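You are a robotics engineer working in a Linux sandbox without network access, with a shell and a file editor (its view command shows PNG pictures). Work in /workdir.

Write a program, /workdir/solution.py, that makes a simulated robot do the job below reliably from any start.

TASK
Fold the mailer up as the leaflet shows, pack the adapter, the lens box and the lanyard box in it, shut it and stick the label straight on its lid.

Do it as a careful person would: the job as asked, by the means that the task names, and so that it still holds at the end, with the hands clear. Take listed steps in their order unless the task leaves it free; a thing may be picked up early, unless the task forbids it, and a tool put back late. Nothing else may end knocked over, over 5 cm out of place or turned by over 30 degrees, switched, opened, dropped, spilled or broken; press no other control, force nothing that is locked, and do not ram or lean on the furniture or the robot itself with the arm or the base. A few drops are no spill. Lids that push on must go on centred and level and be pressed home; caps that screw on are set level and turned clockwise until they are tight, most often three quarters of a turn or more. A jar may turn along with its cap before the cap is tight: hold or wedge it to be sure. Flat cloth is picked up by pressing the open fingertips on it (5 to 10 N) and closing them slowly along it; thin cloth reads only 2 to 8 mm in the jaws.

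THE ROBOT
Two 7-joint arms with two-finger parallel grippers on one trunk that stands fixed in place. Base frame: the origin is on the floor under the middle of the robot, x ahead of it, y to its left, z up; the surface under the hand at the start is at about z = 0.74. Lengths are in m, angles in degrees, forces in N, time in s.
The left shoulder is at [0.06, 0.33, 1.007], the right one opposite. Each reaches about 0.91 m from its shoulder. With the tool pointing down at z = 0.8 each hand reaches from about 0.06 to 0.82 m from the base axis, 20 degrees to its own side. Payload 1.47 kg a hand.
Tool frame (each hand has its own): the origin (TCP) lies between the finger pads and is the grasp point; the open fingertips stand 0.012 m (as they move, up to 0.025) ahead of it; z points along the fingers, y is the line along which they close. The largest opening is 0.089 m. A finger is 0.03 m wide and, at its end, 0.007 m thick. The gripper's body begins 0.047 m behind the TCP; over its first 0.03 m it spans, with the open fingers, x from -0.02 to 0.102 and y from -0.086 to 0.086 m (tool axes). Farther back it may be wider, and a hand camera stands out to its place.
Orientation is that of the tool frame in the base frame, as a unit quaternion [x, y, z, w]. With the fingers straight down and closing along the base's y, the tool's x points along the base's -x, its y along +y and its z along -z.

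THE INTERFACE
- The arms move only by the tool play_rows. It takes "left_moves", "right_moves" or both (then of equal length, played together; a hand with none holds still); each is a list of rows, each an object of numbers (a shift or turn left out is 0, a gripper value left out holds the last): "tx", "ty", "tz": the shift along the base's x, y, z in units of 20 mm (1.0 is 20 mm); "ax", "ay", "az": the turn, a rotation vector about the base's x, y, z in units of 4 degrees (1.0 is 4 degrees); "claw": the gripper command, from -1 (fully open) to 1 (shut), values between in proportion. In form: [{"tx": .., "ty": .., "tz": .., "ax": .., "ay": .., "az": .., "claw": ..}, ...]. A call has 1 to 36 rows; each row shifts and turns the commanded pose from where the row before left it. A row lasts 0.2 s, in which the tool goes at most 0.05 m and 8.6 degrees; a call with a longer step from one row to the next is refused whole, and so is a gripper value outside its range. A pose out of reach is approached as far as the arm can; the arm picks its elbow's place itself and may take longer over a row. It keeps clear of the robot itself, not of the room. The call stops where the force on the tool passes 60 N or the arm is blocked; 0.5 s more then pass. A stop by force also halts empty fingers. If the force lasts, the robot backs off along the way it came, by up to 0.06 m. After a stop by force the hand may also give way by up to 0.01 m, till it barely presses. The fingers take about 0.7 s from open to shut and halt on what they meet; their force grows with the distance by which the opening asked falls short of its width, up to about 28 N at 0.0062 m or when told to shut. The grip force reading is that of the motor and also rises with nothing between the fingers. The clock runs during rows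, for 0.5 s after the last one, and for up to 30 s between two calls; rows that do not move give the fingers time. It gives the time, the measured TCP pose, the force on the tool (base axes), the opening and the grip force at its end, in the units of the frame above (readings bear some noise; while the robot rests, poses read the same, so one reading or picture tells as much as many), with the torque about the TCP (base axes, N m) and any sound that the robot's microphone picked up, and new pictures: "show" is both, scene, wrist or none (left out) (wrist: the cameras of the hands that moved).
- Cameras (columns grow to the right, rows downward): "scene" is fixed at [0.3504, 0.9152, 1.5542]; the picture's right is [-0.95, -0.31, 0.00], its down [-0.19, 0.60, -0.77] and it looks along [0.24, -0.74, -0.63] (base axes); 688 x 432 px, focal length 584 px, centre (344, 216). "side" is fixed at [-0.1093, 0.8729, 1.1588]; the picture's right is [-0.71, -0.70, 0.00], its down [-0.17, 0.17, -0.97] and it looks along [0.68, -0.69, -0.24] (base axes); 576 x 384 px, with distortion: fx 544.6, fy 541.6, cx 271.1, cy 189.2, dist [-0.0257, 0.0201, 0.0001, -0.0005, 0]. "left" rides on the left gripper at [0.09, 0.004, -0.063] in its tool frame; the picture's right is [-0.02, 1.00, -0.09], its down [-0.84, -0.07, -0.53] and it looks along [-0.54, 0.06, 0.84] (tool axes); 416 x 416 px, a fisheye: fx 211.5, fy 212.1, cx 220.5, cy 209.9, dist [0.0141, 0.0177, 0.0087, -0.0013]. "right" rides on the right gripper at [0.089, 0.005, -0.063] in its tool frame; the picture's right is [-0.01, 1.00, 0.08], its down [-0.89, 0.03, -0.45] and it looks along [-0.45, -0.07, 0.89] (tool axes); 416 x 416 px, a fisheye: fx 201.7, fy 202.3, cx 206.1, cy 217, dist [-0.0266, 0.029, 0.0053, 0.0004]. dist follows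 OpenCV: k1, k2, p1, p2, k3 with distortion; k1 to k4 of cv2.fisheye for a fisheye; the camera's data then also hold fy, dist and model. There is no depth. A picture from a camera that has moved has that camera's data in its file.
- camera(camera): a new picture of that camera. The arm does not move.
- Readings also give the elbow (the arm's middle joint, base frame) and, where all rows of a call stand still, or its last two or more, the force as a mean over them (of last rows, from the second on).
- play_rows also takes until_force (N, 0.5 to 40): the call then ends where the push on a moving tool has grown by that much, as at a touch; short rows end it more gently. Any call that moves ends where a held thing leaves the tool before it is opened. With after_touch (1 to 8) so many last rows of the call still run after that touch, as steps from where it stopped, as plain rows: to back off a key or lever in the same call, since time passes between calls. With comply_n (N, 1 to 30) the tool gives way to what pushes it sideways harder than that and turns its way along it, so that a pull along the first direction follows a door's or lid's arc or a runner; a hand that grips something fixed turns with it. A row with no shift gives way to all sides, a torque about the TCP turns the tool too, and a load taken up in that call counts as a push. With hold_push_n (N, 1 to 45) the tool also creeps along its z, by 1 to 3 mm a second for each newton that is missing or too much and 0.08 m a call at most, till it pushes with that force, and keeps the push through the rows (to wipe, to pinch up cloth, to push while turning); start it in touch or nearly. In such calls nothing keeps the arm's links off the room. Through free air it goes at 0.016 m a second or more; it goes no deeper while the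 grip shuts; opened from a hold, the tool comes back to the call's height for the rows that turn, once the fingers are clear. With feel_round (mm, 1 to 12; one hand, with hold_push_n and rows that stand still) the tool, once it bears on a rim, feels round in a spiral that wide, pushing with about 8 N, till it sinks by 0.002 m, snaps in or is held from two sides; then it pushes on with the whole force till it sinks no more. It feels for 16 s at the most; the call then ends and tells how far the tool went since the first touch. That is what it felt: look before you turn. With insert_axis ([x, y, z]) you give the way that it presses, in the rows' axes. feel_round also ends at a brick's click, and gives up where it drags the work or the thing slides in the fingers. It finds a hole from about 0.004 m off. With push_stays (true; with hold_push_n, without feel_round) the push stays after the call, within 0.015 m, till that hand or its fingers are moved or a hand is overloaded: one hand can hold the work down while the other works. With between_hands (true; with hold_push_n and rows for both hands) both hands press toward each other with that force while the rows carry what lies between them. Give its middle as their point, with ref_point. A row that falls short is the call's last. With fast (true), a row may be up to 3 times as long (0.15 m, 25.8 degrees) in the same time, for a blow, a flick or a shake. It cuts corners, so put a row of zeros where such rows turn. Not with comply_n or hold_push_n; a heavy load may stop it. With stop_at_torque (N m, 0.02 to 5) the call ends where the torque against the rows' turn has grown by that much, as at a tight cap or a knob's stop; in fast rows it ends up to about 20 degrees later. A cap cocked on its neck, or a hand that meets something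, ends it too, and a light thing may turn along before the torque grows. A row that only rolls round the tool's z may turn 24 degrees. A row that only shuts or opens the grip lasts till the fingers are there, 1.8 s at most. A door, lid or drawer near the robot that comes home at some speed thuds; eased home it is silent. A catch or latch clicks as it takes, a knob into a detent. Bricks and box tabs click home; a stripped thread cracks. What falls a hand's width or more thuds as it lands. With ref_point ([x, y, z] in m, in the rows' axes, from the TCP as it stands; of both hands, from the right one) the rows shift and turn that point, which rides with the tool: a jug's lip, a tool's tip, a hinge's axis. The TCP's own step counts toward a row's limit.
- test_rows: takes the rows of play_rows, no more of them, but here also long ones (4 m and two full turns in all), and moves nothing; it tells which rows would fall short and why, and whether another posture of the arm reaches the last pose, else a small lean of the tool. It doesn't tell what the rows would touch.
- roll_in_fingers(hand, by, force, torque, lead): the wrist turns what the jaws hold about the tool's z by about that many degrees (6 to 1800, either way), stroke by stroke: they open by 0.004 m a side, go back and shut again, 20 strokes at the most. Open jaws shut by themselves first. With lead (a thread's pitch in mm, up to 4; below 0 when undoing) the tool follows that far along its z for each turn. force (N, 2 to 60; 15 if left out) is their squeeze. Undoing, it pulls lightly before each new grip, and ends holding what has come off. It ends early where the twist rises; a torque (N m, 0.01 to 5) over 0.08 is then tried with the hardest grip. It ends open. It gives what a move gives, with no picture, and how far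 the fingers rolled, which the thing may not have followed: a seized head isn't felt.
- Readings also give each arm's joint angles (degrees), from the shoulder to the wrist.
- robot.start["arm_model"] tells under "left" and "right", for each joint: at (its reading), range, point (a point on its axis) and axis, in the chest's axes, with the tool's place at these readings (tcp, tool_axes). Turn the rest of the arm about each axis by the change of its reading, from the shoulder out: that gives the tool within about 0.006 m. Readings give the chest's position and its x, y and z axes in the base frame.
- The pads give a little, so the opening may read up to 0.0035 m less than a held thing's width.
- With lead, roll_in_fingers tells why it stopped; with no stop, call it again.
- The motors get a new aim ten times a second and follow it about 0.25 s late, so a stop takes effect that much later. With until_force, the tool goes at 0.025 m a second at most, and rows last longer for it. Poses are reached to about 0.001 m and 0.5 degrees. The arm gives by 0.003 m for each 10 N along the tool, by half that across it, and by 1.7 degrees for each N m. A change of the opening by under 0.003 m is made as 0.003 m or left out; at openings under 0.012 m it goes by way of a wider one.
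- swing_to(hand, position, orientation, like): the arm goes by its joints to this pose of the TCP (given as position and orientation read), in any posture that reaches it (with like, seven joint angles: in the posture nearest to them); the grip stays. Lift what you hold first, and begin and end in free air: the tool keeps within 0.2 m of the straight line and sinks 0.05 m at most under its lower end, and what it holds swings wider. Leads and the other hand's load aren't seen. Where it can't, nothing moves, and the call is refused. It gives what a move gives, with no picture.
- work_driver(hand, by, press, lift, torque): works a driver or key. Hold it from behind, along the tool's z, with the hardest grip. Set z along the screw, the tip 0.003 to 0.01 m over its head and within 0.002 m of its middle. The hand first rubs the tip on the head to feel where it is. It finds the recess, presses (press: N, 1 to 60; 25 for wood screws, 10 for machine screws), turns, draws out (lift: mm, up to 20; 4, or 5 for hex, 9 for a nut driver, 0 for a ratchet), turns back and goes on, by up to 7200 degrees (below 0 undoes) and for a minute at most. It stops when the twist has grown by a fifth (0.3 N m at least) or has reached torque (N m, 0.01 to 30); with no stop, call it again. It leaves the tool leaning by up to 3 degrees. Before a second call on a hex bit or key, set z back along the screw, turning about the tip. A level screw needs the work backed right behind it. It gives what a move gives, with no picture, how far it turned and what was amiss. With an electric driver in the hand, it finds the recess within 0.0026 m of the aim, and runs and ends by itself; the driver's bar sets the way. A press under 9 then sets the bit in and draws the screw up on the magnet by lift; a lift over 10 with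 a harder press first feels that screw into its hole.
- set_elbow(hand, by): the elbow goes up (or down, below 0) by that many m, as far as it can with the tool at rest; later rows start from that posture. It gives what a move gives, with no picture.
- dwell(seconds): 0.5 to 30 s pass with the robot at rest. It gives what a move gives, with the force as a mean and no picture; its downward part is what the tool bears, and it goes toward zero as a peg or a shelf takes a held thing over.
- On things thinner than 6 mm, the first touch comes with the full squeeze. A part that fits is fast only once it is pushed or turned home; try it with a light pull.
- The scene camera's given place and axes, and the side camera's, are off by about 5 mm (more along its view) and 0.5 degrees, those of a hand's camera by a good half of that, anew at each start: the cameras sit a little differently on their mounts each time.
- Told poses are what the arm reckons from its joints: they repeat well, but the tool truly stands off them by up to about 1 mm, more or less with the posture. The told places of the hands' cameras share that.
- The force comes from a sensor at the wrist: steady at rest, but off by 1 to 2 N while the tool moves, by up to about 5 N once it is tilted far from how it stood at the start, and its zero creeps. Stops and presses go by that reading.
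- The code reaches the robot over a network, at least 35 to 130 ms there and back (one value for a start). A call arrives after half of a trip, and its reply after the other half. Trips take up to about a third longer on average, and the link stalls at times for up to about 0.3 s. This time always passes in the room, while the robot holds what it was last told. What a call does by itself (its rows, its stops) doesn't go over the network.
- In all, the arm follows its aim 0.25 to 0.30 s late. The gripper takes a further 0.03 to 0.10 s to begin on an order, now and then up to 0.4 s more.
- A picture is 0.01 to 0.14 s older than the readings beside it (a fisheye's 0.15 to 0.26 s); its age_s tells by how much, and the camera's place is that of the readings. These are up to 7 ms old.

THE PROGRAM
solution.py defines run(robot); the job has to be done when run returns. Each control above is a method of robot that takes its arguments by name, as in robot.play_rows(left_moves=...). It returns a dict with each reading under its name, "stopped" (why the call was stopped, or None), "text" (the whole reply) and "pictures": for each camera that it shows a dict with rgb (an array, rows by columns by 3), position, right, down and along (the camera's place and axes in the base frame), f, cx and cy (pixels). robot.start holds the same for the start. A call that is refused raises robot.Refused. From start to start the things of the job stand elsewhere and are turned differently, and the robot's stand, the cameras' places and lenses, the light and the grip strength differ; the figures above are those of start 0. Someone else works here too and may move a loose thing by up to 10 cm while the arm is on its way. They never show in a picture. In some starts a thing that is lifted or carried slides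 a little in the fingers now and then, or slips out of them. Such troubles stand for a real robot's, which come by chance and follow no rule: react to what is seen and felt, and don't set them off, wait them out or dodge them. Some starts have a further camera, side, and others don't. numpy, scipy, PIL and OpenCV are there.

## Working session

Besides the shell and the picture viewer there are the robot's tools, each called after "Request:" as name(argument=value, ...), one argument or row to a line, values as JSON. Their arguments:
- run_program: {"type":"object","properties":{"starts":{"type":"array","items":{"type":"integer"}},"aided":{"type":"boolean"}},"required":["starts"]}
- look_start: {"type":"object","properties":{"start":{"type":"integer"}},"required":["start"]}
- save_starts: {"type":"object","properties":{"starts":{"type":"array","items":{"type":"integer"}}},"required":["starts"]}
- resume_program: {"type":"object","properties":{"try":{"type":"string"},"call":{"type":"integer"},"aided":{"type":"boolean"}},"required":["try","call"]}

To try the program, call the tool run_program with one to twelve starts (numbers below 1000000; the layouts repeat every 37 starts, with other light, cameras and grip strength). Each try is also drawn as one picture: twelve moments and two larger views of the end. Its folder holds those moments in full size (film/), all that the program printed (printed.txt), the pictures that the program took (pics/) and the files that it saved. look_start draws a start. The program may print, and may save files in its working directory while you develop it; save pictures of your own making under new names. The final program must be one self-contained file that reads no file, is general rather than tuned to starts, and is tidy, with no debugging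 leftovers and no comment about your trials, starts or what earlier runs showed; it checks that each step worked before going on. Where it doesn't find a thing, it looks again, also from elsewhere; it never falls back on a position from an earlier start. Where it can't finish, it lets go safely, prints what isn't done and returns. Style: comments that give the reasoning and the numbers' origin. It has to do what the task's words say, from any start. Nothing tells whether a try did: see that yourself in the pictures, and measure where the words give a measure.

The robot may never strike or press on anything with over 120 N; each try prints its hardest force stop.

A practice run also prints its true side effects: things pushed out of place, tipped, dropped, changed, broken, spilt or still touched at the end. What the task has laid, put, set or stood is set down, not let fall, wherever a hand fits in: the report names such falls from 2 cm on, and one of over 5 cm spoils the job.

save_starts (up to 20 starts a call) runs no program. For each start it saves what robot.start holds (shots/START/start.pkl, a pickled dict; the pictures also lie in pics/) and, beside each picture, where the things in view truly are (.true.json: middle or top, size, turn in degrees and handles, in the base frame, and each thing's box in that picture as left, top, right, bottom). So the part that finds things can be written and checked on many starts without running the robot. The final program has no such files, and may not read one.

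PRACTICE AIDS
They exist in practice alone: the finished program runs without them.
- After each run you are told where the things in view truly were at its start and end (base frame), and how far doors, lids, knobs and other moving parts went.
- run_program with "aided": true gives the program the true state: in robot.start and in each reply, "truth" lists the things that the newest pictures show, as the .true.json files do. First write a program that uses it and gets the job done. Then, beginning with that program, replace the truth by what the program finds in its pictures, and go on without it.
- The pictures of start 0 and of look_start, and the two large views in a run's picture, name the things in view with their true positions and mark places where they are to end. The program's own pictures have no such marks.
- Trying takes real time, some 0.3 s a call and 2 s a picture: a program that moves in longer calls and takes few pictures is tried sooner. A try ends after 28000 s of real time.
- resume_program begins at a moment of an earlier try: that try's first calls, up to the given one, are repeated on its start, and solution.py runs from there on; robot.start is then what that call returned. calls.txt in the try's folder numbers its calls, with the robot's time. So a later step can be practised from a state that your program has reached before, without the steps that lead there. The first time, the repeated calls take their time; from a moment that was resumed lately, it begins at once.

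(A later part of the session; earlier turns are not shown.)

```bash
cd /workdir && cat src/d_vision.py src/e_plan.py
```

```text
# ---------------------------------------------------------------- seeing

# Each thing's colour once the table is grey: middle and half width of the hue
# in degrees, and least saturation. The tray is bluish itself; print pales the boxes.
HUES = {"card": (43, 23, 0.4), "adapter": (220, 28, 0.4), "lens box": (355, 20, 0.28), "lanyard box": (130, 45, 0.2)}
GOOD_MATCH = 0.6  # right fits have some 0.9 of their outline on an edge, wrong ones under 0.5

# The fitted values by name, and the share of the outline that lies on an edge.
Fit = namedtuple("Fit", "values match")


def square(size):
    return np.ones((size, size), np.uint8)


def sample(picture, pixels):
    """The picture's values at an array of (column, row); 0 outside it."""
    return ndimage.map_coordinates(picture, [pixels[..., 1], pixels[..., 0]], np.float32, order=1)


class View:
    """One picture of a hand's fisheye camera. `mount` is the shift and turn by
    which the camera sits off its told place; `balls` cover the robot's arms."""

    def __init__(self, picture, hand, mount, balls):
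        self.hand, self.mount = hand, mount
        self.told = 1000 * np.array(picture["position"])
        self.told_axes = Rotation.from_matrix(
            np.column_stack([picture[key] for key in ("right", "down", "along")])).as_matrix()
        self.focal, self.centre = vec(picture["f"], picture["fy"]), vec(picture["cx"], picture["cy"])
        self.lens = np.r_[picture["dist"][::-1], 1.0]
        rgb = np.float32(picture["rgb"])
        rays = self.rays(np.dstack(np.indices(rgb.shape[:2])[::-1]))
        # The lens draws a circle; all that is black and joins a corner is outside it.
        lit = cv2.blur(rgb.max(axis=2), (7, 7)) > 25
        circle = cv2.fillConvexPoly(np.zeros(lit.shape, np.uint8), cv2.convexHull(cv2.findNonZero(np.uint8(lit))), 1)
        self.known = cv2.erode(circle, square(9))
        for middle, radius in balls:
            toward = middle - self.eye
            self.known[rays @ toward > np.sqrt(max(toward @ toward - radius**2, 0))] = 0
        # The brighter half of the pale pixels is table, which gives the camera's cast.
        pale = rgb[(self.known > 0) & (rgb.min(axis=2) > 0.68 * rgb.max(axis=2))]
        pale = np.vstack([pale, [170, 170, 170]])
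        grey = np.median(pale[pale.sum(axis=1) >= np.percentile(pale.sum(axis=1), 60)], axis=0)
        self.colours = np.float32(rgb / np.maximum(grey, 1))
        self._masks = {}

    @property
    def eye(self):
        return self.told + self.told_axes @ self.mount[:3]

    @property
    def axes(self):
        return self.told_axes @ from_rotvec(self.mount[3:])

    def _bent(self, angle):
        return angle * np.polyval(self.lens, np.minimum(angle, 1.2) ** 2)

    def project(self, points):
        local = (points - self.eye) @ self.axes
        across = np.hypot(local[..., :1], local[..., 1:2]) + 1e-9
        return self.centre + self.focal * local[..., :2] / across * self._bent(np.arctan2(across, local[..., 2:]))

    def rays(self, pixels):
        flat = (pixels - self.centre) / self.focal
        radius, angles = np.linalg.norm(flat, axis=-1, keepdims=True) + 1e-9, np.linspace(0, 2, 200)
        angle = np.interp(radius, self._bent(angles), angles)
        return np.concatenate([flat / radius * np.sin(angle), np.cos(angle)], axis=-1) @ self.axes.T

    def on_level(self, pixels, z):
        rays = self.rays(pixels)
        return self.eye + rays * (z - self.eye[2]) / np.minimum(rays[..., 2:], -0.05)

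    def mask(self, tint):
        """1 where the picture has a thing's hue, or is "dark", and 0 elsewhere.
        Pixels on the border get their share, which places edges within them."""
        if tint not in self._masks:
            smooth = cv2.GaussianBlur(self.colours, (0, 0), 0.7)
            hue, saturation, value = cv2.split(cv2.cvtColor(smooth, cv2.COLOR_RGB2HSV))
            if tint == "dark":
                level = -smooth.mean(axis=2) ** 2  # the lens blurs light, not grey values
                hard = level > -0.3
            else:
                level, (middle, width, least) = saturation * value, HUES[tint]
                hard = (np.abs(wrap(hue - middle)) < width) & (saturation > least) & (level > 0.06)
            hard = cv2.medianBlur(np.uint8(hard), 3)
            low, high = cv2.erode(level, square(5)), cv2.dilate(level, square(5))
            border = cv2.morphologyEx(hard, cv2.MORPH_GRADIENT, square(3))
            mask = np.float32(np.where(border, (level - low) / (high - low + 1e-6), hard))
            if tint in ITEMS:  # they are convex, so their white print is filled in
                count, groups = cv2.connectedComponents(cv2.dilate(hard, square(17)))
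                for group in range(1, count):
                    cv2.fillConvexPoly(hard, cv2.convexHull(cv2.findNonZero(hard * (groups == group))), 1)
                mask = np.maximum(mask, cv2.erode(hard, square(3)))
            self._masks[tint] = mask
        return self._masks[tint]

    def patches(self, tint, z):
        """Where the largest patches of a tint lie, if at this height."""
        hard = cv2.morphologyEx(np.uint8(self.mask(tint) > 0.5) * self.known, cv2.MORPH_CLOSE, square(5))
        _, labels, stats, _ = cv2.connectedComponentsWithStats(hard)
        areas = stats[1:, cv2.CC_STAT_AREA]
        return [self.on_level(np.argwhere(labels == 1 + index)[:, ::-1], z).mean(axis=0)
                for index in np.argsort(-areas)[:8] if areas[index] > 30]

    def draw(self, outlines):
        """The outlines' pixels, and their silhouette. Each outline comes with
        1 if it has the tint and with 0 if it hides what has."""
        pixels = self.project(np.vstack([outline for outline, _ in outlines]))
        parts = np.split(pixels, np.cumsum([len(outline) for outline, _ in outlines])[:-1])
        picture = np.zeros_like(self.known)
        for part, (_, filled) in zip(parts, outlines):
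            cv2.fillPoly(picture, [np.int32(16 * part)], filled, shift=4)
        return parts, picture

    def edges(self, tint, outlines, reach):
        """For the outlines' points on the silhouette: their numbers, outward
        normals, pixels, and the distances to the nearest edge (or infinity)."""
        parts, picture = self.draw(outlines)
        pixels = np.vstack(parts)
        along = np.vstack([np.roll(part, 1, axis=0) - np.roll(part, -1, axis=0) for part in parts])
        normals = unit(along[:, ::-1] * (1, -1) + 1e-9)
        outward = sample(picture, pixels - 2.5 * normals) - sample(picture, pixels + 2.5 * normals)
        numbers = np.flatnonzero((np.abs(outward) > 0.9) & (sample(self.known, pixels) > 0.9))
        pixels, normals = pixels[numbers], normals[numbers] * np.sign(outward[numbers, None])
        steps = np.arange(-reach, reach + 0.1, 0.5)
        lines = pixels[:, None] + steps[:, None] * normals[:, None]
        profiles = sample(self.mask(tint), lines) - 0.5
        inside, outside = profiles[:, :-1], profiles[:, 1:]
        crossed = (inside > 0) & (outside <= 0) & (sample(self.known, lines[:, 1:]) > 0.9)
        gaps = np.where(crossed, steps[:-1] + 0.5 * inside / np.maximum(inside - outside, 1e-6), np.inf)
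        return numbers, normals, pixels, gaps[np.arange(len(gaps)), np.abs(gaps).argmin(axis=1)]


def cover(views, tint, shape, values):
    """Pixels of the tint within the shape's silhouette, less the other ones."""
    total = 0.0
    for view in views:
        inside = view.draw(shape(values, view))[1] & view.known
        total += (2 * cv2.mean(view.mask(tint), inside)[0] - 1) * cv2.countNonZero(inside)
    return total


def fit_area(views, tint, shape, values, spreads):
    """Changes one value at a time, in ever finer steps, while the cover grows."""
    best = cover(views, tint, shape, values)
    for scale in (1, 0.5, 0.25):
        for _ in range(8):
            before = best
            for (name, spread), sign in product(spreads.items(), (1, -1)):
                trial = {**values, name: values[name] + sign * scale * spread}
                score = cover(views, tint, shape, trial)
                if score > best + 0.002 * abs(best):
                    values, best = trial, score
            if best == before:
                break
    return values


def fit_edges(views, tint, shape, values, spreads, expected):
    """Gauss-Newton steps that lay the silhouette on the pictures' edges. What
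    the pictures don't tell stays as expected."""
    names, scales = list(spreads), vec(*spreads.values())

    def pixels_at(trial, view):
        return view.project(np.vstack([outline for outline, _ in shape(trial, view)]))

    for reach in (8, 6, 4, 3, 2, 2):
        rows = [np.eye(len(names))]
        targets = [vec(*(expected[name] - values[name] for name in names)) / scales]
        for view in views:
            numbers, normals, pixels, gaps = view.edges(tint, shape(values, view), reach)
            gaps = np.clip(gaps, -reach, reach)
            weights = 1 - (gaps / reach) ** 2
            moved = [pixels_at({**values, name: values[name] + spreads[name] / 100}, view)[numbers] - pixels
                     for name in names]
            rows.append(100 * (weights * np.sum(np.array(moved) * normals, axis=2)).T)
            targets.append(weights * gaps)
        step = scales * np.linalg.lstsq(np.vstack(rows), np.concatenate(targets), rcond=None)[0]
        values = {**values, **{name: values[name] + change for name, change in zip(names, step)}}
    gaps = np.concatenate([view.edges(tint, shape(values, view), 2)[3] for view in views])
    return Fit(values, np.sum(np.abs(gaps) < 1.5) / max(len(gaps), 15))


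def fit(views, tint, shape, values, spreads):
    """Fits the values that have a spread, from about the right ones."""
    return fit_edges(views, tint, shape, fit_area(views, tint, shape, values, spreads), spreads, values)


def search(views, tint, shape, values, spreads, height):
    """Fits a shape to each patch of its tint within the arms' reach, from the
    turns that cover it best, until one matches."""
    best, z = Fit(None, 0.0), values["z"] + height
    placing = {name: spreads[name] for name in ("x", "y", "yaw")}

    def laid_on(view, place, yaw):
        trial = {**values, "x": place[0], "y": place[1], "yaw": yaw}
        drawn = np.argwhere(view.draw(shape(trial, view))[1] & view.known)[::7, ::-1]
        x, y, _ = 2 * place - view.on_level(drawn, z).mean(axis=0) if len(drawn) else place
        return {**trial, "x": x, "y": y}

    for view in views:
        for place in view.patches(tint, z):
            if place[0] < 300 or np.hypot(*place[:2]) > 1100:
                continue
            starts = sorted((laid_on(view, place, yaw) for yaw in range(-180, 180, 15)),
                            key=partial(cover, [view], tint, shape))
            start = max((fit_area(views, tint, shape, each, placing) for each in starts[-5:]),
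                        key=partial(cover, views, tint, shape))
            best = max(best, fit_edges(views, tint, shape, start, spreads, start), key=lambda each: each.match)
            if best.match > GOOD_MATCH:
                return best
    return best


# Shapes give, for a set of values and a view, the outlines that `draw` takes.

def dotted(corners, gap=5.0):
    """Points along a closed outline."""
    corners = np.array(corners, float)
    return np.vstack([np.linspace(first, second, int(np.linalg.norm(second - first) / gap) + 1, endpoint=False)
                      for first, second in zip(corners, np.roll(corners, -1, axis=0))])


RIMS = {name: dotted(panel.outline) for name, panel in PANELS.items()}
SQUARE = dotted([(-0.5, -0.5, 0), (0.5, -0.5, 0), (0.5, 0.5, 0), (-0.5, 0.5, 0)], 0.07)
CUBE = [np.roll(SQUARE + (0, 0, z), axis, axis=1) + (0, 0, 0.5) for axis in range(3) for z in (-0.5, 0.5)]


def frame_of(values):
    return Frame((values["x"], values["y"], values["z"]), values["yaw"])


def values_of(frame):
    return dict(zip(("x", "y", "z", "yaw"), (*frame.origin, frame.yaw)))


def sized(z, size):
    return dict(zip(("z", "width", "length", "height"), (z, *size)))


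def size_of(values):
    return vec(values["width"], values["length"], values["height"])


def mailer_shape(values, view):
    """The cut edges are dark, so only the face toward the camera counts."""
    frame, outlines = frame_of(values), []
    eye = frame.local(view.eye)
    for name, (rotation, shift) in panel_poses(values).items():
        rim, normal = RIMS[name] @ rotation.T + shift, rotation[:, 2]
        outlines.append((frame.point(rim + normal * np.tanh((eye - rim[0]) @ normal / 10) * CARD / 2), 1))
    return outlines


def block_shape(values, view):
    frame, size = frame_of(values), size_of(values)
    return [(frame.point(face * size), 1) for face in CUBE]


def boxed_shape(mailer):
    return block_shape


def feeder_shape(values, view):
    """The dark feeder with the white label on it, in the label's frame."""
    frame = frame_of(values)
    return ([(frame.point(face * FEEDER_SIZE + FEEDER_MIDDLE), 1) for face in CUBE]
            + [(frame.point(SQUARE * LABEL_SIZE + LABEL_HEIGHT * UP), 0)])


def labelled_shape(values, view):
    """The mailer with the label on it or, tilted, in a hand above it. The
    label's place is that of its middle in the mailer's frame."""
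    turned = values["tilt"] @ turn(UP, values["turn"])
    label = SQUARE * LABEL_SIZE @ turned.T + (values["u"], values["v"], values["height"])
    return mailer_shape(values, view) + [(frame_of(values).point(label), 0)]


def flap_angle(view, mailer, name):
    """The angle of a flap that is seen against other card, by its dark cut edge."""
    chroma = np.ptp(view.colours, axis=2)
    around = cv2.morphologyEx(chroma, cv2.MORPH_CLOSE, square(7))
    lines = cv2.GaussianBlur(view.known * (around - chroma) / (around + 0.1), (0, 0), 1.2)

    def darkness(angle):
        rotation, shift = panel_poses({**mailer, name: angle})[name]
        return sample(lines, view.project(frame_of(mailer).point(RIMS[name] @ rotation.T + shift))).mean()

    return max(range(-10, 150, 2), key=darkness)


def other_card(views, mailer):
    """Rings round what else has the card's colour, as laid out on the table.
    These are the pictures on the leaflet, which reach nearly to its edges."""
    ring, rings = 18 * np.array([(cos(angle), sin(angle), 0) for angle in range(0, 360, 45)]), []
    for view in views:
        blank = cv2.dilate(view.draw(mailer_shape(mailer, view))[1], square(11))
        count, groups = cv2.connectedComponents(cv2.morphologyEx(
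            np.uint8(view.mask("card") > 0.5) & view.known & (1 - blank), cv2.MORPH_CLOSE, square(41)))
        for group in range(1, count):
            pixels = cv2.convexHull(cv2.findNonZero(np.uint8(groups == group)))[:, 0]
            points = view.on_level(pixels, mailer["z"])
            # Things on the floor are seen past the table's front edge.
            if cv2.contourArea(pixels) > 60 and points[:, 0].min() > mailer["x"]:
                rings.append((points[:, None] + ring).reshape(-1, 3))
    return rings


# ---------------------------------------------------------------- finding room

def area(u_from, u_to, v_from, v_to):
    return dotted([(u_from, v_from, 0), (u_to, v_from, 0), (u_to, v_to, 0), (u_from, v_to, 0)], 25)


def lack(room, wanted):
    """A cost that rises as the room falls short of what is wanted."""
    return (np.maximum(wanted - room, 0) / 10) ** 2


PINCH_U = 203.0  # here an inner side wall is narrow enough for the open jaws
BLANK = np.vstack([dotted(panel.outline, 40) for panel in PANELS.values()])
BASE = area(-HALF_U, HALF_U, -HALF_V, HALF_V)
# What the card and the hands sweep, in the mailer's frame: first within the
# height of the tray's things, then within that of the feeder. There is not
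# always room for all at once, so the mailer may shift once its left side is up.
FLAT_WORK = (np.vstack([BLANK, area(-190, -80, 205, 245), area(-165, -90, -105, 105), area(185, 220, -55, 55)]),
             np.vstack([area(-240, -100, -120, 280), area(90, 225, -100, 90)]))
BOX_WORK = (np.vstack([area(-165, 220, -55, 55), area(-150, 165, -105, 105)]),
            np.vstack([area(-250, 285, -115, 115), area(-130, 200, 115, 170)]))

# A hand that pinches the blank's wall on one side, its camera toward a heading.
Pinch = namedtuple("Pinch", "side wall camera")


class Floorplan:
    """Chooses where the mailer is worked on, and how the blank gets there."""

    CELL, CORNER, CELLS = 3, vec(0, -750), (400, 500)
    X, Y, YAW = np.arange(390, 750, 15), np.arange(-330, 540, 15), np.arange(-180, 180, 7.5)

    def __init__(self, tray, tall, table, shoulders):
        """`tray` and `table` are points that span them; `tall` is a list of such."""
        self.shoulders = shoulders
        self.tall = self._distances(tall)
        self.low = np.minimum(self.tall, self._distances([tray]))
        self.table = -self._distances([table])
        self.x, self.y, self.yaw = np.meshgrid(self.X, self.Y, self.YAW, indexing="ij")

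    def _distances(self, things):
        """Each cell's distance from the things' hulls, below 0 within them."""
        taken = np.zeros(self.CELLS, np.uint8)
        for points in things:
            cells = np.int32(np.round((points[:, :2] - self.CORNER) / self.CELL))
            cv2.fillConvexPoly(taken, cv2.convexHull(cells[:, ::-1].copy()), 1)
        return self.CELL * (ndimage.distance_transform_edt(1 - taken) - ndimage.distance_transform_edt(taken))

    def room(self, distances, points):
        """For each pose of the mailer, the least distance at these points of it."""
        least = np.zeros(self.x.shape)
        for index, yaw in enumerate(self.YAW):
            turned = (points @ turn(UP, yaw).T)[:, :2] - self.CORNER
            rows, columns = (np.clip(np.int32((turned[:, [axis]] + line) / self.CELL + 0.5), 0, self.CELLS[axis] - 1)
                             for axis, line in enumerate((self.X, self.Y)))
            least[..., index] = distances[rows[:, :, None], columns[:, None]].min(axis=0)
        return least

    def work_cost(self, swept):
        """Both arms work at ease on a mailer that faces them half a metre ahead."""
        unease = ((self.x - 505) / 60) ** 2 + (self.y / 80) ** 2 + (wrap(self.yaw + 90) / 15) ** 2
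        return (unease + unease**2 / 2 + 3 * lack(self.room(self.low, swept[0]), 12)
                + 3 * lack(self.room(self.tall, swept[1]), 12) + lack(self.room(self.table, BASE), 25))

    def frame(self, node, z):
        return Frame((self.x.flat[node], self.y.flat[node], z), self.yaw.flat[node])

    def distance(self, frame):
        """Each pose's distance from this one; a degree moves the blank's ends by 3 mm."""
        return np.linalg.norm([self.x - frame.origin[0], self.y - frame.origin[1],
                               3 * wrap(self.yaw - frame.yaw)], axis=0)

    def box_place(self, frame):
        return self.frame(np.argmin(self.work_cost(BOX_WORK) + self.distance(frame) / 40), frame.origin[2])

    def free_spot(self, mailer):
        """A clear place on the table to the mailer's left, in easy reach."""
        spot, reach = np.zeros((1, 3)), np.hypot(self.x - self.shoulders[-1][0], self.y - self.shoulders[-1][1])
        beside = -mailer.local(np.stack([self.x, self.y, 0 * self.x], axis=-1))[..., 0]
        cost = (lack(self.room(self.low, spot), 50) + lack(self.room(self.tall, spot), 120) + lack(beside, 200)
                + lack(self.room(self.table, spot), 40) + ((reach - 560) / 40) ** 2)
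        return self.frame(np.argmin(cost), mailer.origin[2]).origin

    def _strain(self, pinch):
        """What it costs to hold the blank so at each pose."""
        u, outward = pinch.wall * PINCH_U, cos(pinch.camera)
        back = (self.shoulders[pinch.side][:2, None, None, None]
                - (self.x + u * cos(self.yaw), self.y + u * sin(self.yaw)))
        reach = np.hypot(*back)
        # The wrist's last joint meets its stops when the camera points at the shoulder.
        off_stop = np.abs(wrap(self.yaw + pinch.camera - heading(*back)))
        hand = np.vstack([area(u - 25, u + 25, -86, 86), [(u + 110 * outward, 0, 0)]])
        return (lack(700 - reach, 25) + lack(reach, 280) + lack(3 * off_stop, 75)
                + lack(self.room(self.tall, hand), 20) + lack(self.room(self.low, area(u - 15, u + 15, -52, 52)), 15))

    def next_carry(self, frame):
        """The pinch and the poses of the first leg of the cheapest way to the
        work place, or None once the blank lies there. The graph has a layer of
        poses for each pinch, joined by a first one in which the blank lies free."""
        cost, start = self.work_cost(FLAT_WORK) + 0.01 * self.work_cost(BOX_WORK), np.argmin(self.distance(frame))
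        if cost.flat[start] < cost.min() + 0.7:
            return None
        crowding = (1 + lack(self.room(self.low, BLANK), 20) ** 2
                    + lack(self.room(self.table, area(-60, 60, 0, 110)), 20) ** 2)
        pinches = [Pinch(*each) for each in product(HAND, HAND, (0, 180))]
        free, links = np.arange(cost.size).reshape(cost.shape), []
        for layer, pinch in enumerate(pinches, 1):
            nodes, strain = free + layer * cost.size, self._strain(pinch) ** 2
            usable, toll = strain < 200, crowding + strain
            links.append((20 + 5 * strain[usable], free[usable], nodes[usable]))
            for axis in range(3):
                joined = usable & np.roll(usable, 1, axis)
                if axis < 2:  # only the yaw wraps round
                    joined[(slice(None),) * axis + (0,)] = False
                links.append(((toll + np.roll(toll, 1, axis))[joined], nodes[joined], np.roll(nodes, 1, axis)[joined]))
        tolls, *ends = map(np.concatenate, zip(*links))
        graph = sparse.csr_matrix((tolls, ends), shape=[(len(pinches) + 1) * cost.size] * 2)
        _, following = dijkstra(graph, directed=False, indices=np.argmin(cost), return_predecessors=True)
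        leg = [following[start]]
        if leg[0] < 0:
            raise Trouble("no hand can bring the blank to a place to work at")
        while following[leg[-1]] >= cost.size:
            leg.append(following[leg[-1]])
        return pinches[leg[0] // cost.size - 1], [self.frame(node % cost.size, frame.origin[2]) for node in leg]
```

```bash
cd /workdir && cat src/f_job.py
```

```text
# ---------------------------------------------------------------- looking round

MAILER_SPREADS = {"x": 12, "y": 12, "yaw": 5}
FEEDER_SPREADS = {"x": 10, "y": 10, "yaw": 6}
ITEM_SPREADS = {"x": 8, "y": 8, "yaw": 10, "width": 2, "length": 3, "height": 0.6}
MOUNT_SPREADS = (2, 2, 5, 0.3, 0.3, 0.3)  # the data sheet's errors, most along the view


def arc(first, last, step=10):
    """Angles from just after `first` up to `last`."""
    return np.linspace(first, last, int(abs(last - first) / step) + 2)[1:]


def stay(seconds):
    return Way(rows=round(5 * seconds))


def check(condition, trouble):
    if not condition:
        raise Trouble(trouble)


class Bench:
    """What is known of the things on the table, and the moves and looks that
    all steps share. A side, -1 or 1, names the left or the right hand."""

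    def __init__(self, robot):
        self.robot, self.hands = robot, Hands(robot)
        self.mounts = {hand: np.zeros(6) for hand in HANDS}
        self.mailer = {"z": 740.0}  # its pose and the angles of its creases
        self.feeder, self.tray, self.leaflet = None, None, []
        self.packed = {}  # name: width

    @property
    def frame(self):
        return frame_of(self.mailer)

    @property
    def table(self):
        return self.mailer["z"]

    def at(self, side, tip, tool, opening=0.0, frame=None, **details):
        """A waypoint in the mailer's frame, with +u toward that hand's side,
        or in another frame as it is."""
        return self.hands.way(HAND[side], frame or self.frame.mirrored(side), tip, tool, opening, **details)

    def facing(self, side, point):
        """The frame under a shoulder with v toward a point, and the point's v."""
        shoulder = self.hands.arms[HAND[side]].shoulder[:2]
        out = point[:2] - shoulder
        return Frame((*shoulder, self.table), heading(*out) - 90), np.linalg.norm(out)

    def go(self, side, ways, other=None, **options):
        """Moves a hand, and the other one along. Tells whether a touch ended it."""
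        paths = {HAND[side]: ways, HAND[-side]: other}
        stopped = self.hands.move({hand: own for hand, own in paths.items() if own}, **options)
        check(not stopped or "until_force" in options and "touch" in stopped, stopped)
        return bool(stopped)

    def travel(self, side, way, height=165, **options):
        """Crosses over to a pose, high enough to dip without meeting the feeder."""
        stopped = self.hands.travel(HAND[side], way, self.table + height, **options)
        check(not stopped, stopped)

    def overlook(self, side, x=420, y=190, z=260):
        """Holds a camera high over the table, looking straight down."""
        self.travel(side, self.at(side, (side * y, x, z), aim(90, 0, -30), OPEN, Frame((0, 0, self.table), -90)), 220)

    def park(self, side):
        self.overlook(side, 470, 400, 240)

    def station(self, side):
        """Beside the mailer, where the camera looks down along its walls."""
        self.travel(side, self.at(side, (200, 0, 125), aim(180, 30)))

    def look(self, side):
        hand = HAND[side]
        self.hands.reply = self.robot.dwell(seconds=0.5)  # a picture is up to 0.26 s old
        picture = self.robot.camera(camera=hand)["pictures"][hand]
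        return View(picture, hand, self.mounts[hand], self.hands.balls(hand))

    def lookouts(self, sides, views=()):
        """The views at hand, and then new ones from one place after another."""
        if views:
            yield views
        for place in ((420, 190, 260), (500, 340, 280), (560, 160, 280)):
            for side in sides:
                self.overlook(side, *place)
            yield [self.look(side) for side in sides]

    @staticmethod
    def find(name, lookouts, *sought):
        """Searches set after set of views. Returns the values and those views."""
        for views in lookouts:
            found = search(views, *sought)
            if found.match > GOOD_MATCH:
                return found.values, views
        raise Trouble(f"the {name} is not to be seen")

    def locate(self, side, *creases):
        """Takes the mailer's pose and these creases' angles from a new picture.
        If it isn't near where it was, it is searched for."""
        views, spreads = [self.look(side)], {**MAILER_SPREADS, **dict.fromkeys(creases, 8)}
        values, match = fit(views, "card", mailer_shape, self.mailer, spreads)
        if match < GOOD_MATCH:
            before = self.hands.command[HAND[side]]
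            values, views = self.find("mailer", self.lookouts([side], views), "card", mailer_shape,
                                      self.mailer, spreads, 20)
            self.travel(side, before)
        self.mailer = values
        return views[0]

    def touch_blank(self, side):
        """The table's height, felt through the panel nearest to that arm."""
        spots = self.frame.point([(0, 0, 0), (0, 150, 0), (-120, 0, 0), (120, 0, 0)])
        frame, ahead = min((self.facing(side, spot) for spot in spots), key=lambda each: abs(each[1] - 500))
        above = partial(self.at, side, tool=aim(90), frame=frame, corner=DOWN)
        self.travel(side, above((0, ahead, 14)))
        check(self.go(side, [above((0, ahead, -6), rows=14)], until_force=3), "the blank was not felt")
        self.hands.reply = self.robot.dwell(seconds=0.5)
        height = self.hands.fingertips(HAND[side])[2] - CARD
        self.go(side, [above((0, ahead, 120))])
        return height

    def calibrate(self, views, spreads):
        """Fits how the cameras sit on the hands, along with the flat blank's
        pose: only the true mounts make views from all sides agree."""
        mounts = {(hand, index): spread for hand in HANDS for index, spread in enumerate(MOUNT_SPREADS)}

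        def shape(values, view):
            view.mount[:] = [values[view.hand, index] for index in range(6)]
            return mailer_shape(values, view)

        start = {**self.mailer, **dict.fromkeys(mounts, 0.0)}
        values, match = fit_edges(views, "card", shape, start, {**spreads, **mounts}, start)
        self.mailer = {name: values[name] for name in self.mailer}
        return match > 0.9

    def survey(self):
        """Finds the blank, the table's height and what stands round about."""
        spreads = {**MAILER_SPREADS, "z": 8}
        self.mailer, views = self.find("blank", self.lookouts((1, -1)), "card", mailer_shape,
                                       {**self.mailer, **dict.fromkeys(PANELS, 0.0)}, spreads, CARD)
        middle = self.frame.point((0, 50, 0))
        near = 1 if middle[1] < 0 else -1
        for side in (-near, near):
            self.park(-side)
            frame, ahead = self.facing(side, middle)
            ahead = min(ahead, 570)
            for tip, tool in (((-30, ahead, 170), aim(180)), ((0, ahead - 40, 130), aim(90, 0, -25)),
                              ((30, ahead, 170), aim(0))):
                self.travel(side, self.at(side, tip, tool, OPEN, frame))
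                views.append(self.look(side))
        check(self.calibrate(views, spreads), "the blank moved while it was being looked at")
        self.mailer["z"] = self.touch_blank(near)
        check(self.calibrate(views, MAILER_SPREADS), "the table was not felt where it was seen")
        self.park(near)
        views = [self.look(1), self.look(-1)] + views[:2]
        self.feeder, _ = self.find("label", self.lookouts([1], views[::2]), "dark", feeder_shape,
                                   {"z": self.table}, FEEDER_SPREADS, 50)
        self.tray, _ = self.find("tray", self.lookouts([-1], views[1::2]), "dark", block_shape,
                                 sized(self.table, TRAY_SIZE), {**ITEM_SPREADS, "width": 8, "length": 16}, 8)
        self.leaflet = other_card(views, self.mailer)

    def floorplan(self, standing):
        """The table reaches at least round all that stands, or stood, on it."""
        tray = frame_of(self.tray).point(SQUARE * size_of(self.tray))
        feeder = frame_of(self.feeder).point(SQUARE * FEEDER_SIZE + FEEDER_MIDDLE)
        label = frame_of(self.feeder).point(SQUARE * LABEL_SIZE)
        return Floorplan(tray, [feeder, label, *self.leaflet], np.vstack([tray, feeder, standing]),
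                         {side: self.hands.arms[hand].shoulder for side, hand in HAND.items()})


# ---------------------------------------------------------------- folding

INWARD = vec(-1, 0, 0)
FORWARD = vec(0, -1, 0)


class Folding(Bench):
    """A crease comes to rest at a little over half the angle to which it was
    bent, so what is to stand upright by itself is bent far over and held."""

    def on_face(self, side, angles, panel, u, v, tool, **details):
        """The shut fingertips against the outer face of a folded panel."""
        normal = panel_poses(angles)[panel][0] @ UP
        return self.at(side, folded(angles, panel, u, v, -CARD / 2), tool, corner=normal, **details)

    def pressing(self, side, u, v, force, lean=12):
        """Waypoints that set the shut fingertips down and hold the card there."""
        above = partial(self.at, side, tool=aim(0, lean), corner=DOWN)
        return [above((u, v, CARD + 14)), above((u, v, CARD), rows=2),
                above((u, v, CARD), push=force * DOWN, rows=3)]

    def tipped(self, side, way, degrees, pivot=115):
        """A waypoint that goes along as the mailer is tipped toward that side."""
        point, tipping = self.frame.point((side * pivot, 0, 0)), turn(self.frame.axes[:, 1], side * degrees)
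        return way._replace(position=point + tipping @ (way.position - point), tool=tipping @ way.tool)

    def pinch_blank(self, side, wall, camera):
        """Takes an inner side wall by its edges. Returns how to place that grip."""
        def jaws(z=0.0, opening=76.0, frame=None, **details):
            way = self.at(side, (wall * PINCH_U, 0, z), aim(camera), 84, frame or self.frame, **details)
            return way._replace(opening=opening)

        for _ in range(3):  # the blank may be moved while the hand is on its way
            above = jaws(105, OPEN)
            self.travel(side, above)
            self.locate(side)
            if np.linalg.norm(jaws(105).position - above.position) < 10:
                break
        self.go(side, [jaws(90, OPEN), jaws(12, OPEN), jaws(-0.7, OPEN, rows=4), jaws(-0.7), PAUSE])
        check(80 < self.hands.opening(HAND[side]) < 86.5, "the blank's side wall is not in the jaws")
        return jaws

    def place_blank(self):
        """Drags the blank to where both hands have room, facing the robot."""
        self.plan = self.floorplan(self.frame.point(0.9 * BLANK))
        for _ in range(6):
            carry = self.plan.next_carry(self.frame)
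            if carry is None:
                return
            pinch, frames = carry
            planned, jaws = self.frame, self.pinch_blank(*pinch)
            if np.linalg.norm(self.frame.origin - planned.origin) < 15:
                self.go(pinch.side, [jaws(3)] + [jaws(4, frame=frame) for frame in frames[1:]], carrying=True)
                self.mailer.update(values_of(frames[-1]))
            self.go(pinch.side, [jaws(1, rows=2), jaws(1, OPEN), jaws(12, OPEN, rows=2), jaws(125, OPEN)])
            self.locate(pinch.side)
            self.park(pinch.side)
        raise Trouble("the blank does not follow the hand")

    def raise_front(self):
        """The right hand lifts its side of the blank, so that the left one can
        take the front wall by its faces and turn it up against the table."""
        def astride(angle, opening=0.0, back=0.0, **details):
            tool = aim(0, 0, max(angle, 48) - 90)
            rim = folded({"front": angle}, "front", -30, -HALF_V - WALL, -CARD / 2)
            return self.at(-1, rim + (26 - back) * tool[:, 2], tool, opening, pad=FORWARD, **details)

        def lifted(way):
            return self.tipped(-1, way, 20, HALF_U)

        jaws = self.pinch_blank(1, 1, 180)
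        self.go(1, [self.tipped(-1, jaws(degrees / 2), degrees, HALF_U) for degrees in arc(0, 20, 5)], carrying=True)
        self.travel(-1, lifted(astride(0, 64, 70)))
        self.go(-1, [lifted(astride(0, 64, rows=5)), PAUSE]); self.note('astride', -1)
        self.go(-1, [lifted(astride(angle, 64 - 1.2 * angle)) for angle in arc(0, 48, 8)] + [lifted(astride(48))]); self.note('gripped', -1)
        self.go(-1, [self.tipped(-1, astride(48), degrees, HALF_U) for degrees in arc(20, 0, 4)],
                [self.tipped(-1, jaws(degrees / 2 + 1), degrees, HALF_U) for degrees in arc(20, 0, 4)]); self.note('down', -1)
        self.go(1, [jaws(1, OPEN), jaws(12, OPEN, rows=2), jaws(125, OPEN)])
        self.go(-1, [astride(angle) for angle in arc(48, 112, 8)] + [stay(1.6)]); self.note('turned', -1)
        self.go(-1, [astride(angle) for angle in arc(112, 62, 8)]
                + [Way(opening=30), astride(62, 30, 70)._replace(opening=None)])
        self.mailer["front"] = 58.0
        self.locate(1, "front")
        check(self.mailer["front"] > 40, "the front wall has not come up")

    def crease_front(self):
        """The ears stop the wall at about 140 degrees, which leaves it at 84."""
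        def against(angle, lean, radius, **details):
            return self.on_face(-1, {"front": angle}, "front", 35, -HALF_V - radius, aim(90, 0, -lean), **details)

        hold, ready = self.pressing(1, 45, 25, 35, 20), self.at(-1, (35, -115, 70), aim(90, 0, -40))
        self.travel(1, self.at(1, (90, 25, 100), aim(0, 20)))
        self.travel(-1, ready)
        self.go(-1, [self.at(-1, (35, -100, 22), aim(90, 0, -40))], [self.at(1, (45, 25, 70), aim(0, 20))] + hold)
        self.go(-1, [against(angle, 40, 44) for angle in arc(40, 110, 14)]
                + [against(125, 32, 47), against(138, 25, 50),
                   against(142, 25, 50, push=vec(0, 9, -33), rows=3), stay(4)]); self.note('pressed', -1)
        self.go(-1, [against(138, 25, 50, rows=2), against(110, 30, 50), against(80, 35, 50), ready])
        self.go(1, hold[1::-1] + [self.at(1, (60, 0, 90), aim(0, 15))])
        self.mailer["front"] = 82.0
        self.station(-1)
        self.locate(-1, "front")
        check(self.mailer["front"] > 72, "the front wall does not stay up")

    def rim_grip(self, side, opening=0.0, lift=0.0, **details):
        """The jaws astride the front wall, above what is packed."""
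        u, z, lean = (30, 38, 2) if self.packed else (45, 25, 15)
        return self.at(side, (u, -HALF_V - 0.5, z + lift), aim(0, lean, -1), opening, **details)

    def hold(self, side):
        """Takes the front wall and bears down on it. Returns the grip."""
        self.go(side, [self.at(side, (60, -60, 105), aim(0, 10), 32), self.rim_grip(side, 32, 55),
                       self.rim_grip(side, 32, rows=3), self.rim_grip(side), self.rim_grip(side, push=7 * DOWN)])
        return self.rim_grip(side)

    def release(self, side, grip, opening=32, back=60):
        self.go(side, [grip._replace(rows=2), Way(opening=opening), Way(grip.position - back * grip.tool[:, 2])])

    def aside(self, side):
        """Where a hand waits to hold the front wall."""
        return self.at(side, (190, -70, 130), aim(0, 10), 32)

    def crank(self, angle, radius=178, u=55, lean=(53, 0), **details):
        """The left fingertips behind the back wall, lid and tuck, which turn as one."""
        return self.on_face(-1, {"back": angle}, "back", u, HALF_V + radius, aim(180, *lean), **details)

    def raise_back(self):
        """Tipping the blank lifts its left side, so that a finger gets under the tuck."""
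        tool, grip, hold = aim(180, 53), self.hold(1), self.pressing(1, 45, -20, 30)
        self.go(1, [self.tipped(1, grip._replace(rows=5), 17)], [self.at(-1, (190, 160, 130), aim(180, 40)),
                                                                self.at(-1, (150, 225, 100), tool)])
        self.go(-1, [self.at(-1, (125, 225, 18), tool), self.at(-1, (58, 225, 18), tool, rows=3)]); self.note('under', -1)
        self.go(1, [grip._replace(rows=4)])
        self.release(1, grip)
        self.go(1, [self.at(1, (45, -15, 75), aim(0, 12), rows=3)] + hold); self.note('held', -1)
        self.go(-1, [self.crank(angle) for angle in arc(10, 95)] + [stay(2)]
                + [self.crank(angle) for angle in arc(95, 30, 14)] + [self.crank(30, u=170)])
        self.go(1, hold[1::-1] + [self.at(1, (170, 0, 40), aim(0, -2))])
        self.mailer["back"] = 42.0
        self.station(-1)
        self.locate(-1, "front", "back", "lid")
        check(self.mailer["back"] > 25, "the back wall has not come up")

    def crease_back(self):
        """The lid swings over the base, so the right hand holds the blank down by its side wall."""
        hold, start, crank = self.pressing(1, 200, 0, 30, -2), self.mailer["back"] - 10, self.crank
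        self.go(-1, [crank(start, u=190), crank(start)], hold)
        self.go(-1, [crank(angle) for angle in arc(start, 92)]
                + [crank(110, 170, 50, (50, 18)), crank(125, 140, 45, (40, 25)),
                   crank(132, 100, 40, (30, 25)), crank(136, 50, 35, (20, 25)),
                   crank(142, 50, 35, (20, 25), push=vec(0, -9, -33), rows=3), stay(4)]); self.note('pressed', -1)
        self.go(-1, [crank(136, 50, 35, (20, 25), rows=2), crank(110, 52, 45, (35, 30)),
                     self.at(-1, (70, 90, 70), aim(180, 45, 30)), self.at(-1, (110, 150, 90), aim(180, 45, 15)),
                     self.at(-1, (190, 110, 110), aim(180, 35))])
        self.go(1, hold[1::-1] + [self.at(1, (200, 0, 90), aim(0)), self.aside(1)])
        self.mailer.update(back=82.0, lid=0.0)
        self.station(-1)
        self.locate(-1, "front", "back", "lid")
        check(self.mailer["back"] > 72, "the back wall does not stay up")

    def begin_side(self, side):
        """One hand goes to work on its side while the other takes the front wall."""
        self.station(side)
        self.travel(-side, self.aside(-side))
        self.locate(side, "front", "back", "lid")
        grip = self.hold(-side)
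        self.locate(side, "front", "back", "lid")
        return grip

    def fold_ears(self, side):
        """Sweeps each ear in to about 150 degrees. The back wall yields by
        some degrees under that push, and the finger follows it."""
        give = 40 * cos(self.mailer["back"])
        front, behind, back = aim(180, 35), aim(205, 50, -15), aim(165, 55, -15)

        def tips(tool, *places, z=26):
            return [self.at(side, (u, v, z), tool) for u, v in places]

        self.go(side, tips(front, (130, -88), z=80) + tips(front, (122, -88)))
        self.go(side, tips(front, (122, -35), (114, -21), (95, -16), (79, -18), (73, -25)) + [stay(2.4)], stride=18); self.note('front ear', side)
        self.go(side, tips(front, (125, -22)) + tips(behind, (146, 0), (146, 92), z=52) + tips(behind, (124, 92)))
        self.go(side, tips(behind, (122, 35), (114, 22)) + tips(back, (95, 15), (79, 19 + give), (72, 26 + give))
                + [stay(2.4)], stride=18); self.note('back ear', side)
        self.go(side, tips(back, (90, 22), (125, 22)) + [self.at(side, (200, 0, 125), aim(180, 30))])
        ears = [f"{HAND[side]} {end} ear" for end in ("front", "back")]
        self.mailer.update(dict.fromkeys(ears, 85.0))
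        view = self.locate(side, "front", "back", "lid")
        print("ears", [flap_angle(view, self.mailer, ear) for ear in ears])

    def raise_side(self, side, grip):
        """Tipping the mailer lifts the side wall, so that a finger gets under it."""
        def lifting(u, z, lean, **details):
            tool = aim(180, lean)
            return self.at(side, vec(u, -10, z) - FINGER[0] * tool[:, 0], tool, **details)

        self.go(side, [lifting(245, 120, 53)], [self.tipped(-side, grip._replace(rows=5), 17)])
        self.go(side, [lifting(225, 85, 53, rows=2), lifting(180, 62, 53, rows=3)]); self.note('under', side)
        self.go(side, [lifting(172, 62, 53, rows=5), lifting(148, 82, 50, rows=2), lifting(90, 102, 40, rows=3), stay(2)],
                [grip._replace(rows=5), self.hands.pushing(HAND[-side], grip, 8 * DOWN)]); self.note('90', side)
        self.go(side, [lifting(160, 95, 35), self.at(side, (200, 0, 125), aim(180, 30))])
        walls = {f"{HAND[side]} {part}": angle for part, angle in (("outer", 35.0), ("top", 0.0), ("inner", 0.0))}
        self.mailer.update(walls)
        self.locate(side, "front", "back", "lid", *walls)

    def hold_lid(self, side):
        """Takes the lid by its edge, which sets the back wall upright. Returns the grip."""
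        def jaws(u=70, v=HALF_V, opening=0.0, **details):
            return self.at(side, (u, v, 120 + (u - 70) / 4), aim(0, 55), opening, **details)

        lid = folded(self.mailer, "lid", 0, 165)[1]
        self.go(side, [self.at(side, (150, -50, 120), aim(0, 30)), jaws(185, 0, 70), jaws(175, lid, 70),
                       jaws(70, lid, 70, rows=4), jaws(opening=20, rows=4), jaws(), jaws(push=8 * DOWN, rows=2)])
        self.mailer["back"] = 86.0
        return jaws()

    def roll_side(self, side):
        """The inner pad leads the wall's end over the ears and down inside;
        the jaws squeeze the double wall, and a press clicks its tab into the base."""
        def astride(u, z, opening, lean=0, **details):
            return self.at(side, (u, -6, z), aim(-90, lean) @ turn((0, 1, 0), -8), opening, pad=INWARD, **details)

        self.go(side, [self.at(side, (215, -15, 100), aim(180)), astride(205, 66, 56)])
        self.go(side, [astride(175, 74, 56), astride(140, 95, 56), astride(107, 103, 56), astride(72, 92, 56)], stride=18); self.note('45', side)
        self.go(side, [astride(53, 66, 56, -4), astride(53, 50, 52, -9), astride(57, 30, 46, -14)], stride=12); self.note('130', side)
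        self.go(side, [astride(69, 21, 34, -14), astride(79, 22, 19, -9), astride(87.5, 26, 6, -2), PAUSE,
                       astride(87.5, 19, 6, -2, rows=3), PAUSE], stride=5); self.note('seat', side)
        self.go(side, [astride(76, 22, 30, rows=2), astride(76, 75, 30), astride(88, 75, 0, -8),
                       astride(88, 63, 0, -8, rows=2), astride(88, 62, 0, -8, push=18 * DOWN, rows=3), stay(2)]); self.note('home', side)
        self.go(side, [astride(88, 72, 0, -8, rows=2), astride(110, 120, 0),
                       self.at(side, (190, -20, 120), aim(-120)), self.at(side, (200, 0, 125), aim(180, 30))])
        self.mailer.update({f"{HAND[side]} {part}": 90.0 for part in ("outer", "top", "inner", "front ear", "back ear")})
        self.locate(side, "front", "back", "lid")

    def fold_left(self):
        grip = self.begin_side(-1)
        self.fold_ears(-1)
        self.raise_side(-1, grip)
        self.release(1, grip)
        grip = self.hold_lid(1)
        self.locate(-1, "front", "back", "lid", "left outer")
        self.roll_side(-1)
        self.release(1, grip, 50, 100)
        self.go(1, [self.at(1, (220, -20, 150), aim(0, 30))])

    def fold_right(self):
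        grip, place = self.begin_side(1), self.plan.box_place(self.frame)
        self.mailer.update(values_of(place))
        self.go(-1, [grip._replace(position=grip.position + 2 * UP), self.rim_grip(-1, lift=2, rows=6),
                     self.rim_grip(-1, push=7 * DOWN, rows=2)], [PAUSE, self.at(1, (200, 0, 125), aim(180, 30), rows=6)])
        grip = self.rim_grip(-1)
        self.locate(1, "front", "back", "lid")
        self.fold_ears(1)
        self.raise_side(1, grip)
        self.roll_side(1)
        self.release(-1, grip)
        self.go(-1, [self.aside(-1)])

    def fold_wing(self, side):
        """One finger sweeps the wing forward and round until the jaws pinch it
        against the lid, which that push draws forward from its rest."""
        def jaws(u, v, z=80, lean=60, opening=45, **details):
            return self.at(side, (u, v, z), aim(180, lean), opening, pad=FORWARD, **details)

        grip, wing = self.begin_side(side), f"{HAND[side]} wing"
        behind = folded(self.mailer, "lid", 0, 140)[1] + 32
        self.go(side, [jaws(185, 50, 100, 50), jaws(165, behind, 84), jaws(120, behind)])
        self.go(side, [jaws(120, 26), jaws(113, 14), jaws(98, 16, 90, 65), jaws(76, 22, 101, 70, 40),
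                       jaws(58, 28, 106, 75, 28), jaws(50, 36, 106, 75, 16), jaws(48, 38, 106, 75, 12), stay(3)], stride=12); self.note('swept', side)
        self.go(side, [jaws(58, 20, 106, 75, 40), jaws(90, 18, 106, 70), jaws(190, 10, 110, 50),
                       self.at(side, (200, 0, 125), aim(180, 30))], stride=25)
        self.mailer[wing] = 92.0
        view = self.locate(side, "back", "lid")
        print("wing", flap_angle(view, self.mailer, wing))
        self.release(-side, grip)
        self.go(-side, [self.at(-side, (60, -70, 120), aim(0, 10), 32), self.aside(-side)])

    def backstop(self):
        """The right fingertips behind the back wall, so that the box can't tip or slide back."""
        tool = aim(90, 45, 25)
        return [self.at(1, (190, 80, 120), tool), self.at(1, (150, 80, 90), tool),
                self.at(1, (45, 62, 24), tool, corner=FORWARD),
                self.at(1, (25, HALF_V - 1, 20), tool, corner=FORWARD, rows=3)]

    def crease_tuck(self):
        """Takes the tuck from its side and turns it; the lid follows on its spring."""
        def pinch(lid, tuck, opening=0.0, u=62, v=226, back=90, **details):
            angles = {"back": back, "lid": lid, "tuck": tuck}
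            tool = panel_poses(angles)["tuck"][0] @ np.array([[0, 0, -1], [-1, 0, 0], [0, 1, 0]])
            return self.at(-1, folded(angles, "tuck", u, v), tool, opening, **details)

        self.travel(1, self.backstop()[0])
        self.locate(-1, "back", "lid", "tuck")
        self.go(1, self.backstop())
        now = partial(pinch, self.mailer["lid"], self.mailer["tuck"], back=self.mailer["back"])
        self.travel(-1, self.at(-1, (190, 40, 220), aim(0, 80)))
        self.go(-1, [now(45, 130), now(45, rows=3), now()]); self.note('pinched', -1)
        self.go(-1, [pinch(angle / 6, angle) for angle in arc(0, 95, 8)]
                + [pinch(angle, 95) for angle in arc(16, 25, 8)] + [stay(2)]); self.note('tuck', -1)
        self.go(-1, [pinch(angle, 120 - angle) for angle in arc(25, 50, 5)] + [stay(2)]); self.note('lid', -1)
        self.go(-1, [pinch(30, 56, rows=4), pinch(30, 56, 36), pinch(30, 56, 36, 62, 272, rows=2),
                     pinch(30, 56, 36, 130, 280), self.at(-1, (200, -40, 170), aim(0, 60))])
        self.mailer.update(lid=24.0, tuck=51.0)
        self.station(-1)
        self.locate(-1, "back", "lid", "tuck")

    def shut_lid(self):
        """With the jaws astride the lid's corner, the front finger steers the
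        tuck behind the front wall; then the back one presses the lid home."""
        def astride(lid, tuck, down, lean, opening, clear=0.0, **details):
            spot = folded({"back": 90, "lid": lid, "tuck": tuck}, "tuck", 0, 194.5 + down, -CARD / 2 - clear)
            return self.at(-1, spot, aim(180, 0, lean), opening, pad=FORWARD, **details)

        def on_lid(lid, opening, lean, **details):
            spot = folded({"back": 90, "lid": lid}, "lid", 0, 156.5, -CARD / 2)
            return self.at(-1, spot, aim(180, 0, lean), opening, pad=-FORWARD, **details)

        self.go(-1, [self.at(-1, (110, -20, 175), aim(180, 15), 60), astride(26, 52, 39, 0, 60, 18),
                     astride(33, 58, 40, 0, 56, rows=3), PAUSE]); self.note('on', -1)
        self.go(-1, [astride(39, 72, 39, 0, 54), astride(42, 87, 38, 0, 54), astride(44, 103, 37, -2, 50),
                     astride(46, 120, 36, -11, 41), PAUSE], stride=6); self.note('114', -1)
        self.go(-1, [astride(54, 120, 36, -19, 41), astride(62, 118, 35, -24, 41), PAUSE], stride=6); self.note('in', -1)
        self.go(-1, [on_lid(68, 41, -17), on_lid(74, 42, -10), on_lid(80, 45, -4), PAUSE], stride=4); self.note('80', -1)
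        self.go(-1, [on_lid(84, 64, 0, rows=4), on_lid(93, 64, 0), PAUSE], stride=4); self.note('home', -1)
        self.go(-1, [on_lid(85, 64, 0, rows=2), self.at(-1, (0, -38, 110), aim(180), 64),
                     self.at(-1, (200, 0, 125), aim(180, 30))], [stay(1.6)] + self.backstop()[::-1])
        self.mailer.update(back=90.0, lid=91.0, tuck=90.0)
        self.locate(-1, "front", "back", "lid")
        check(self.mailer["back"] + self.mailer["lid"] > 175, "the lid does not stay shut")
```

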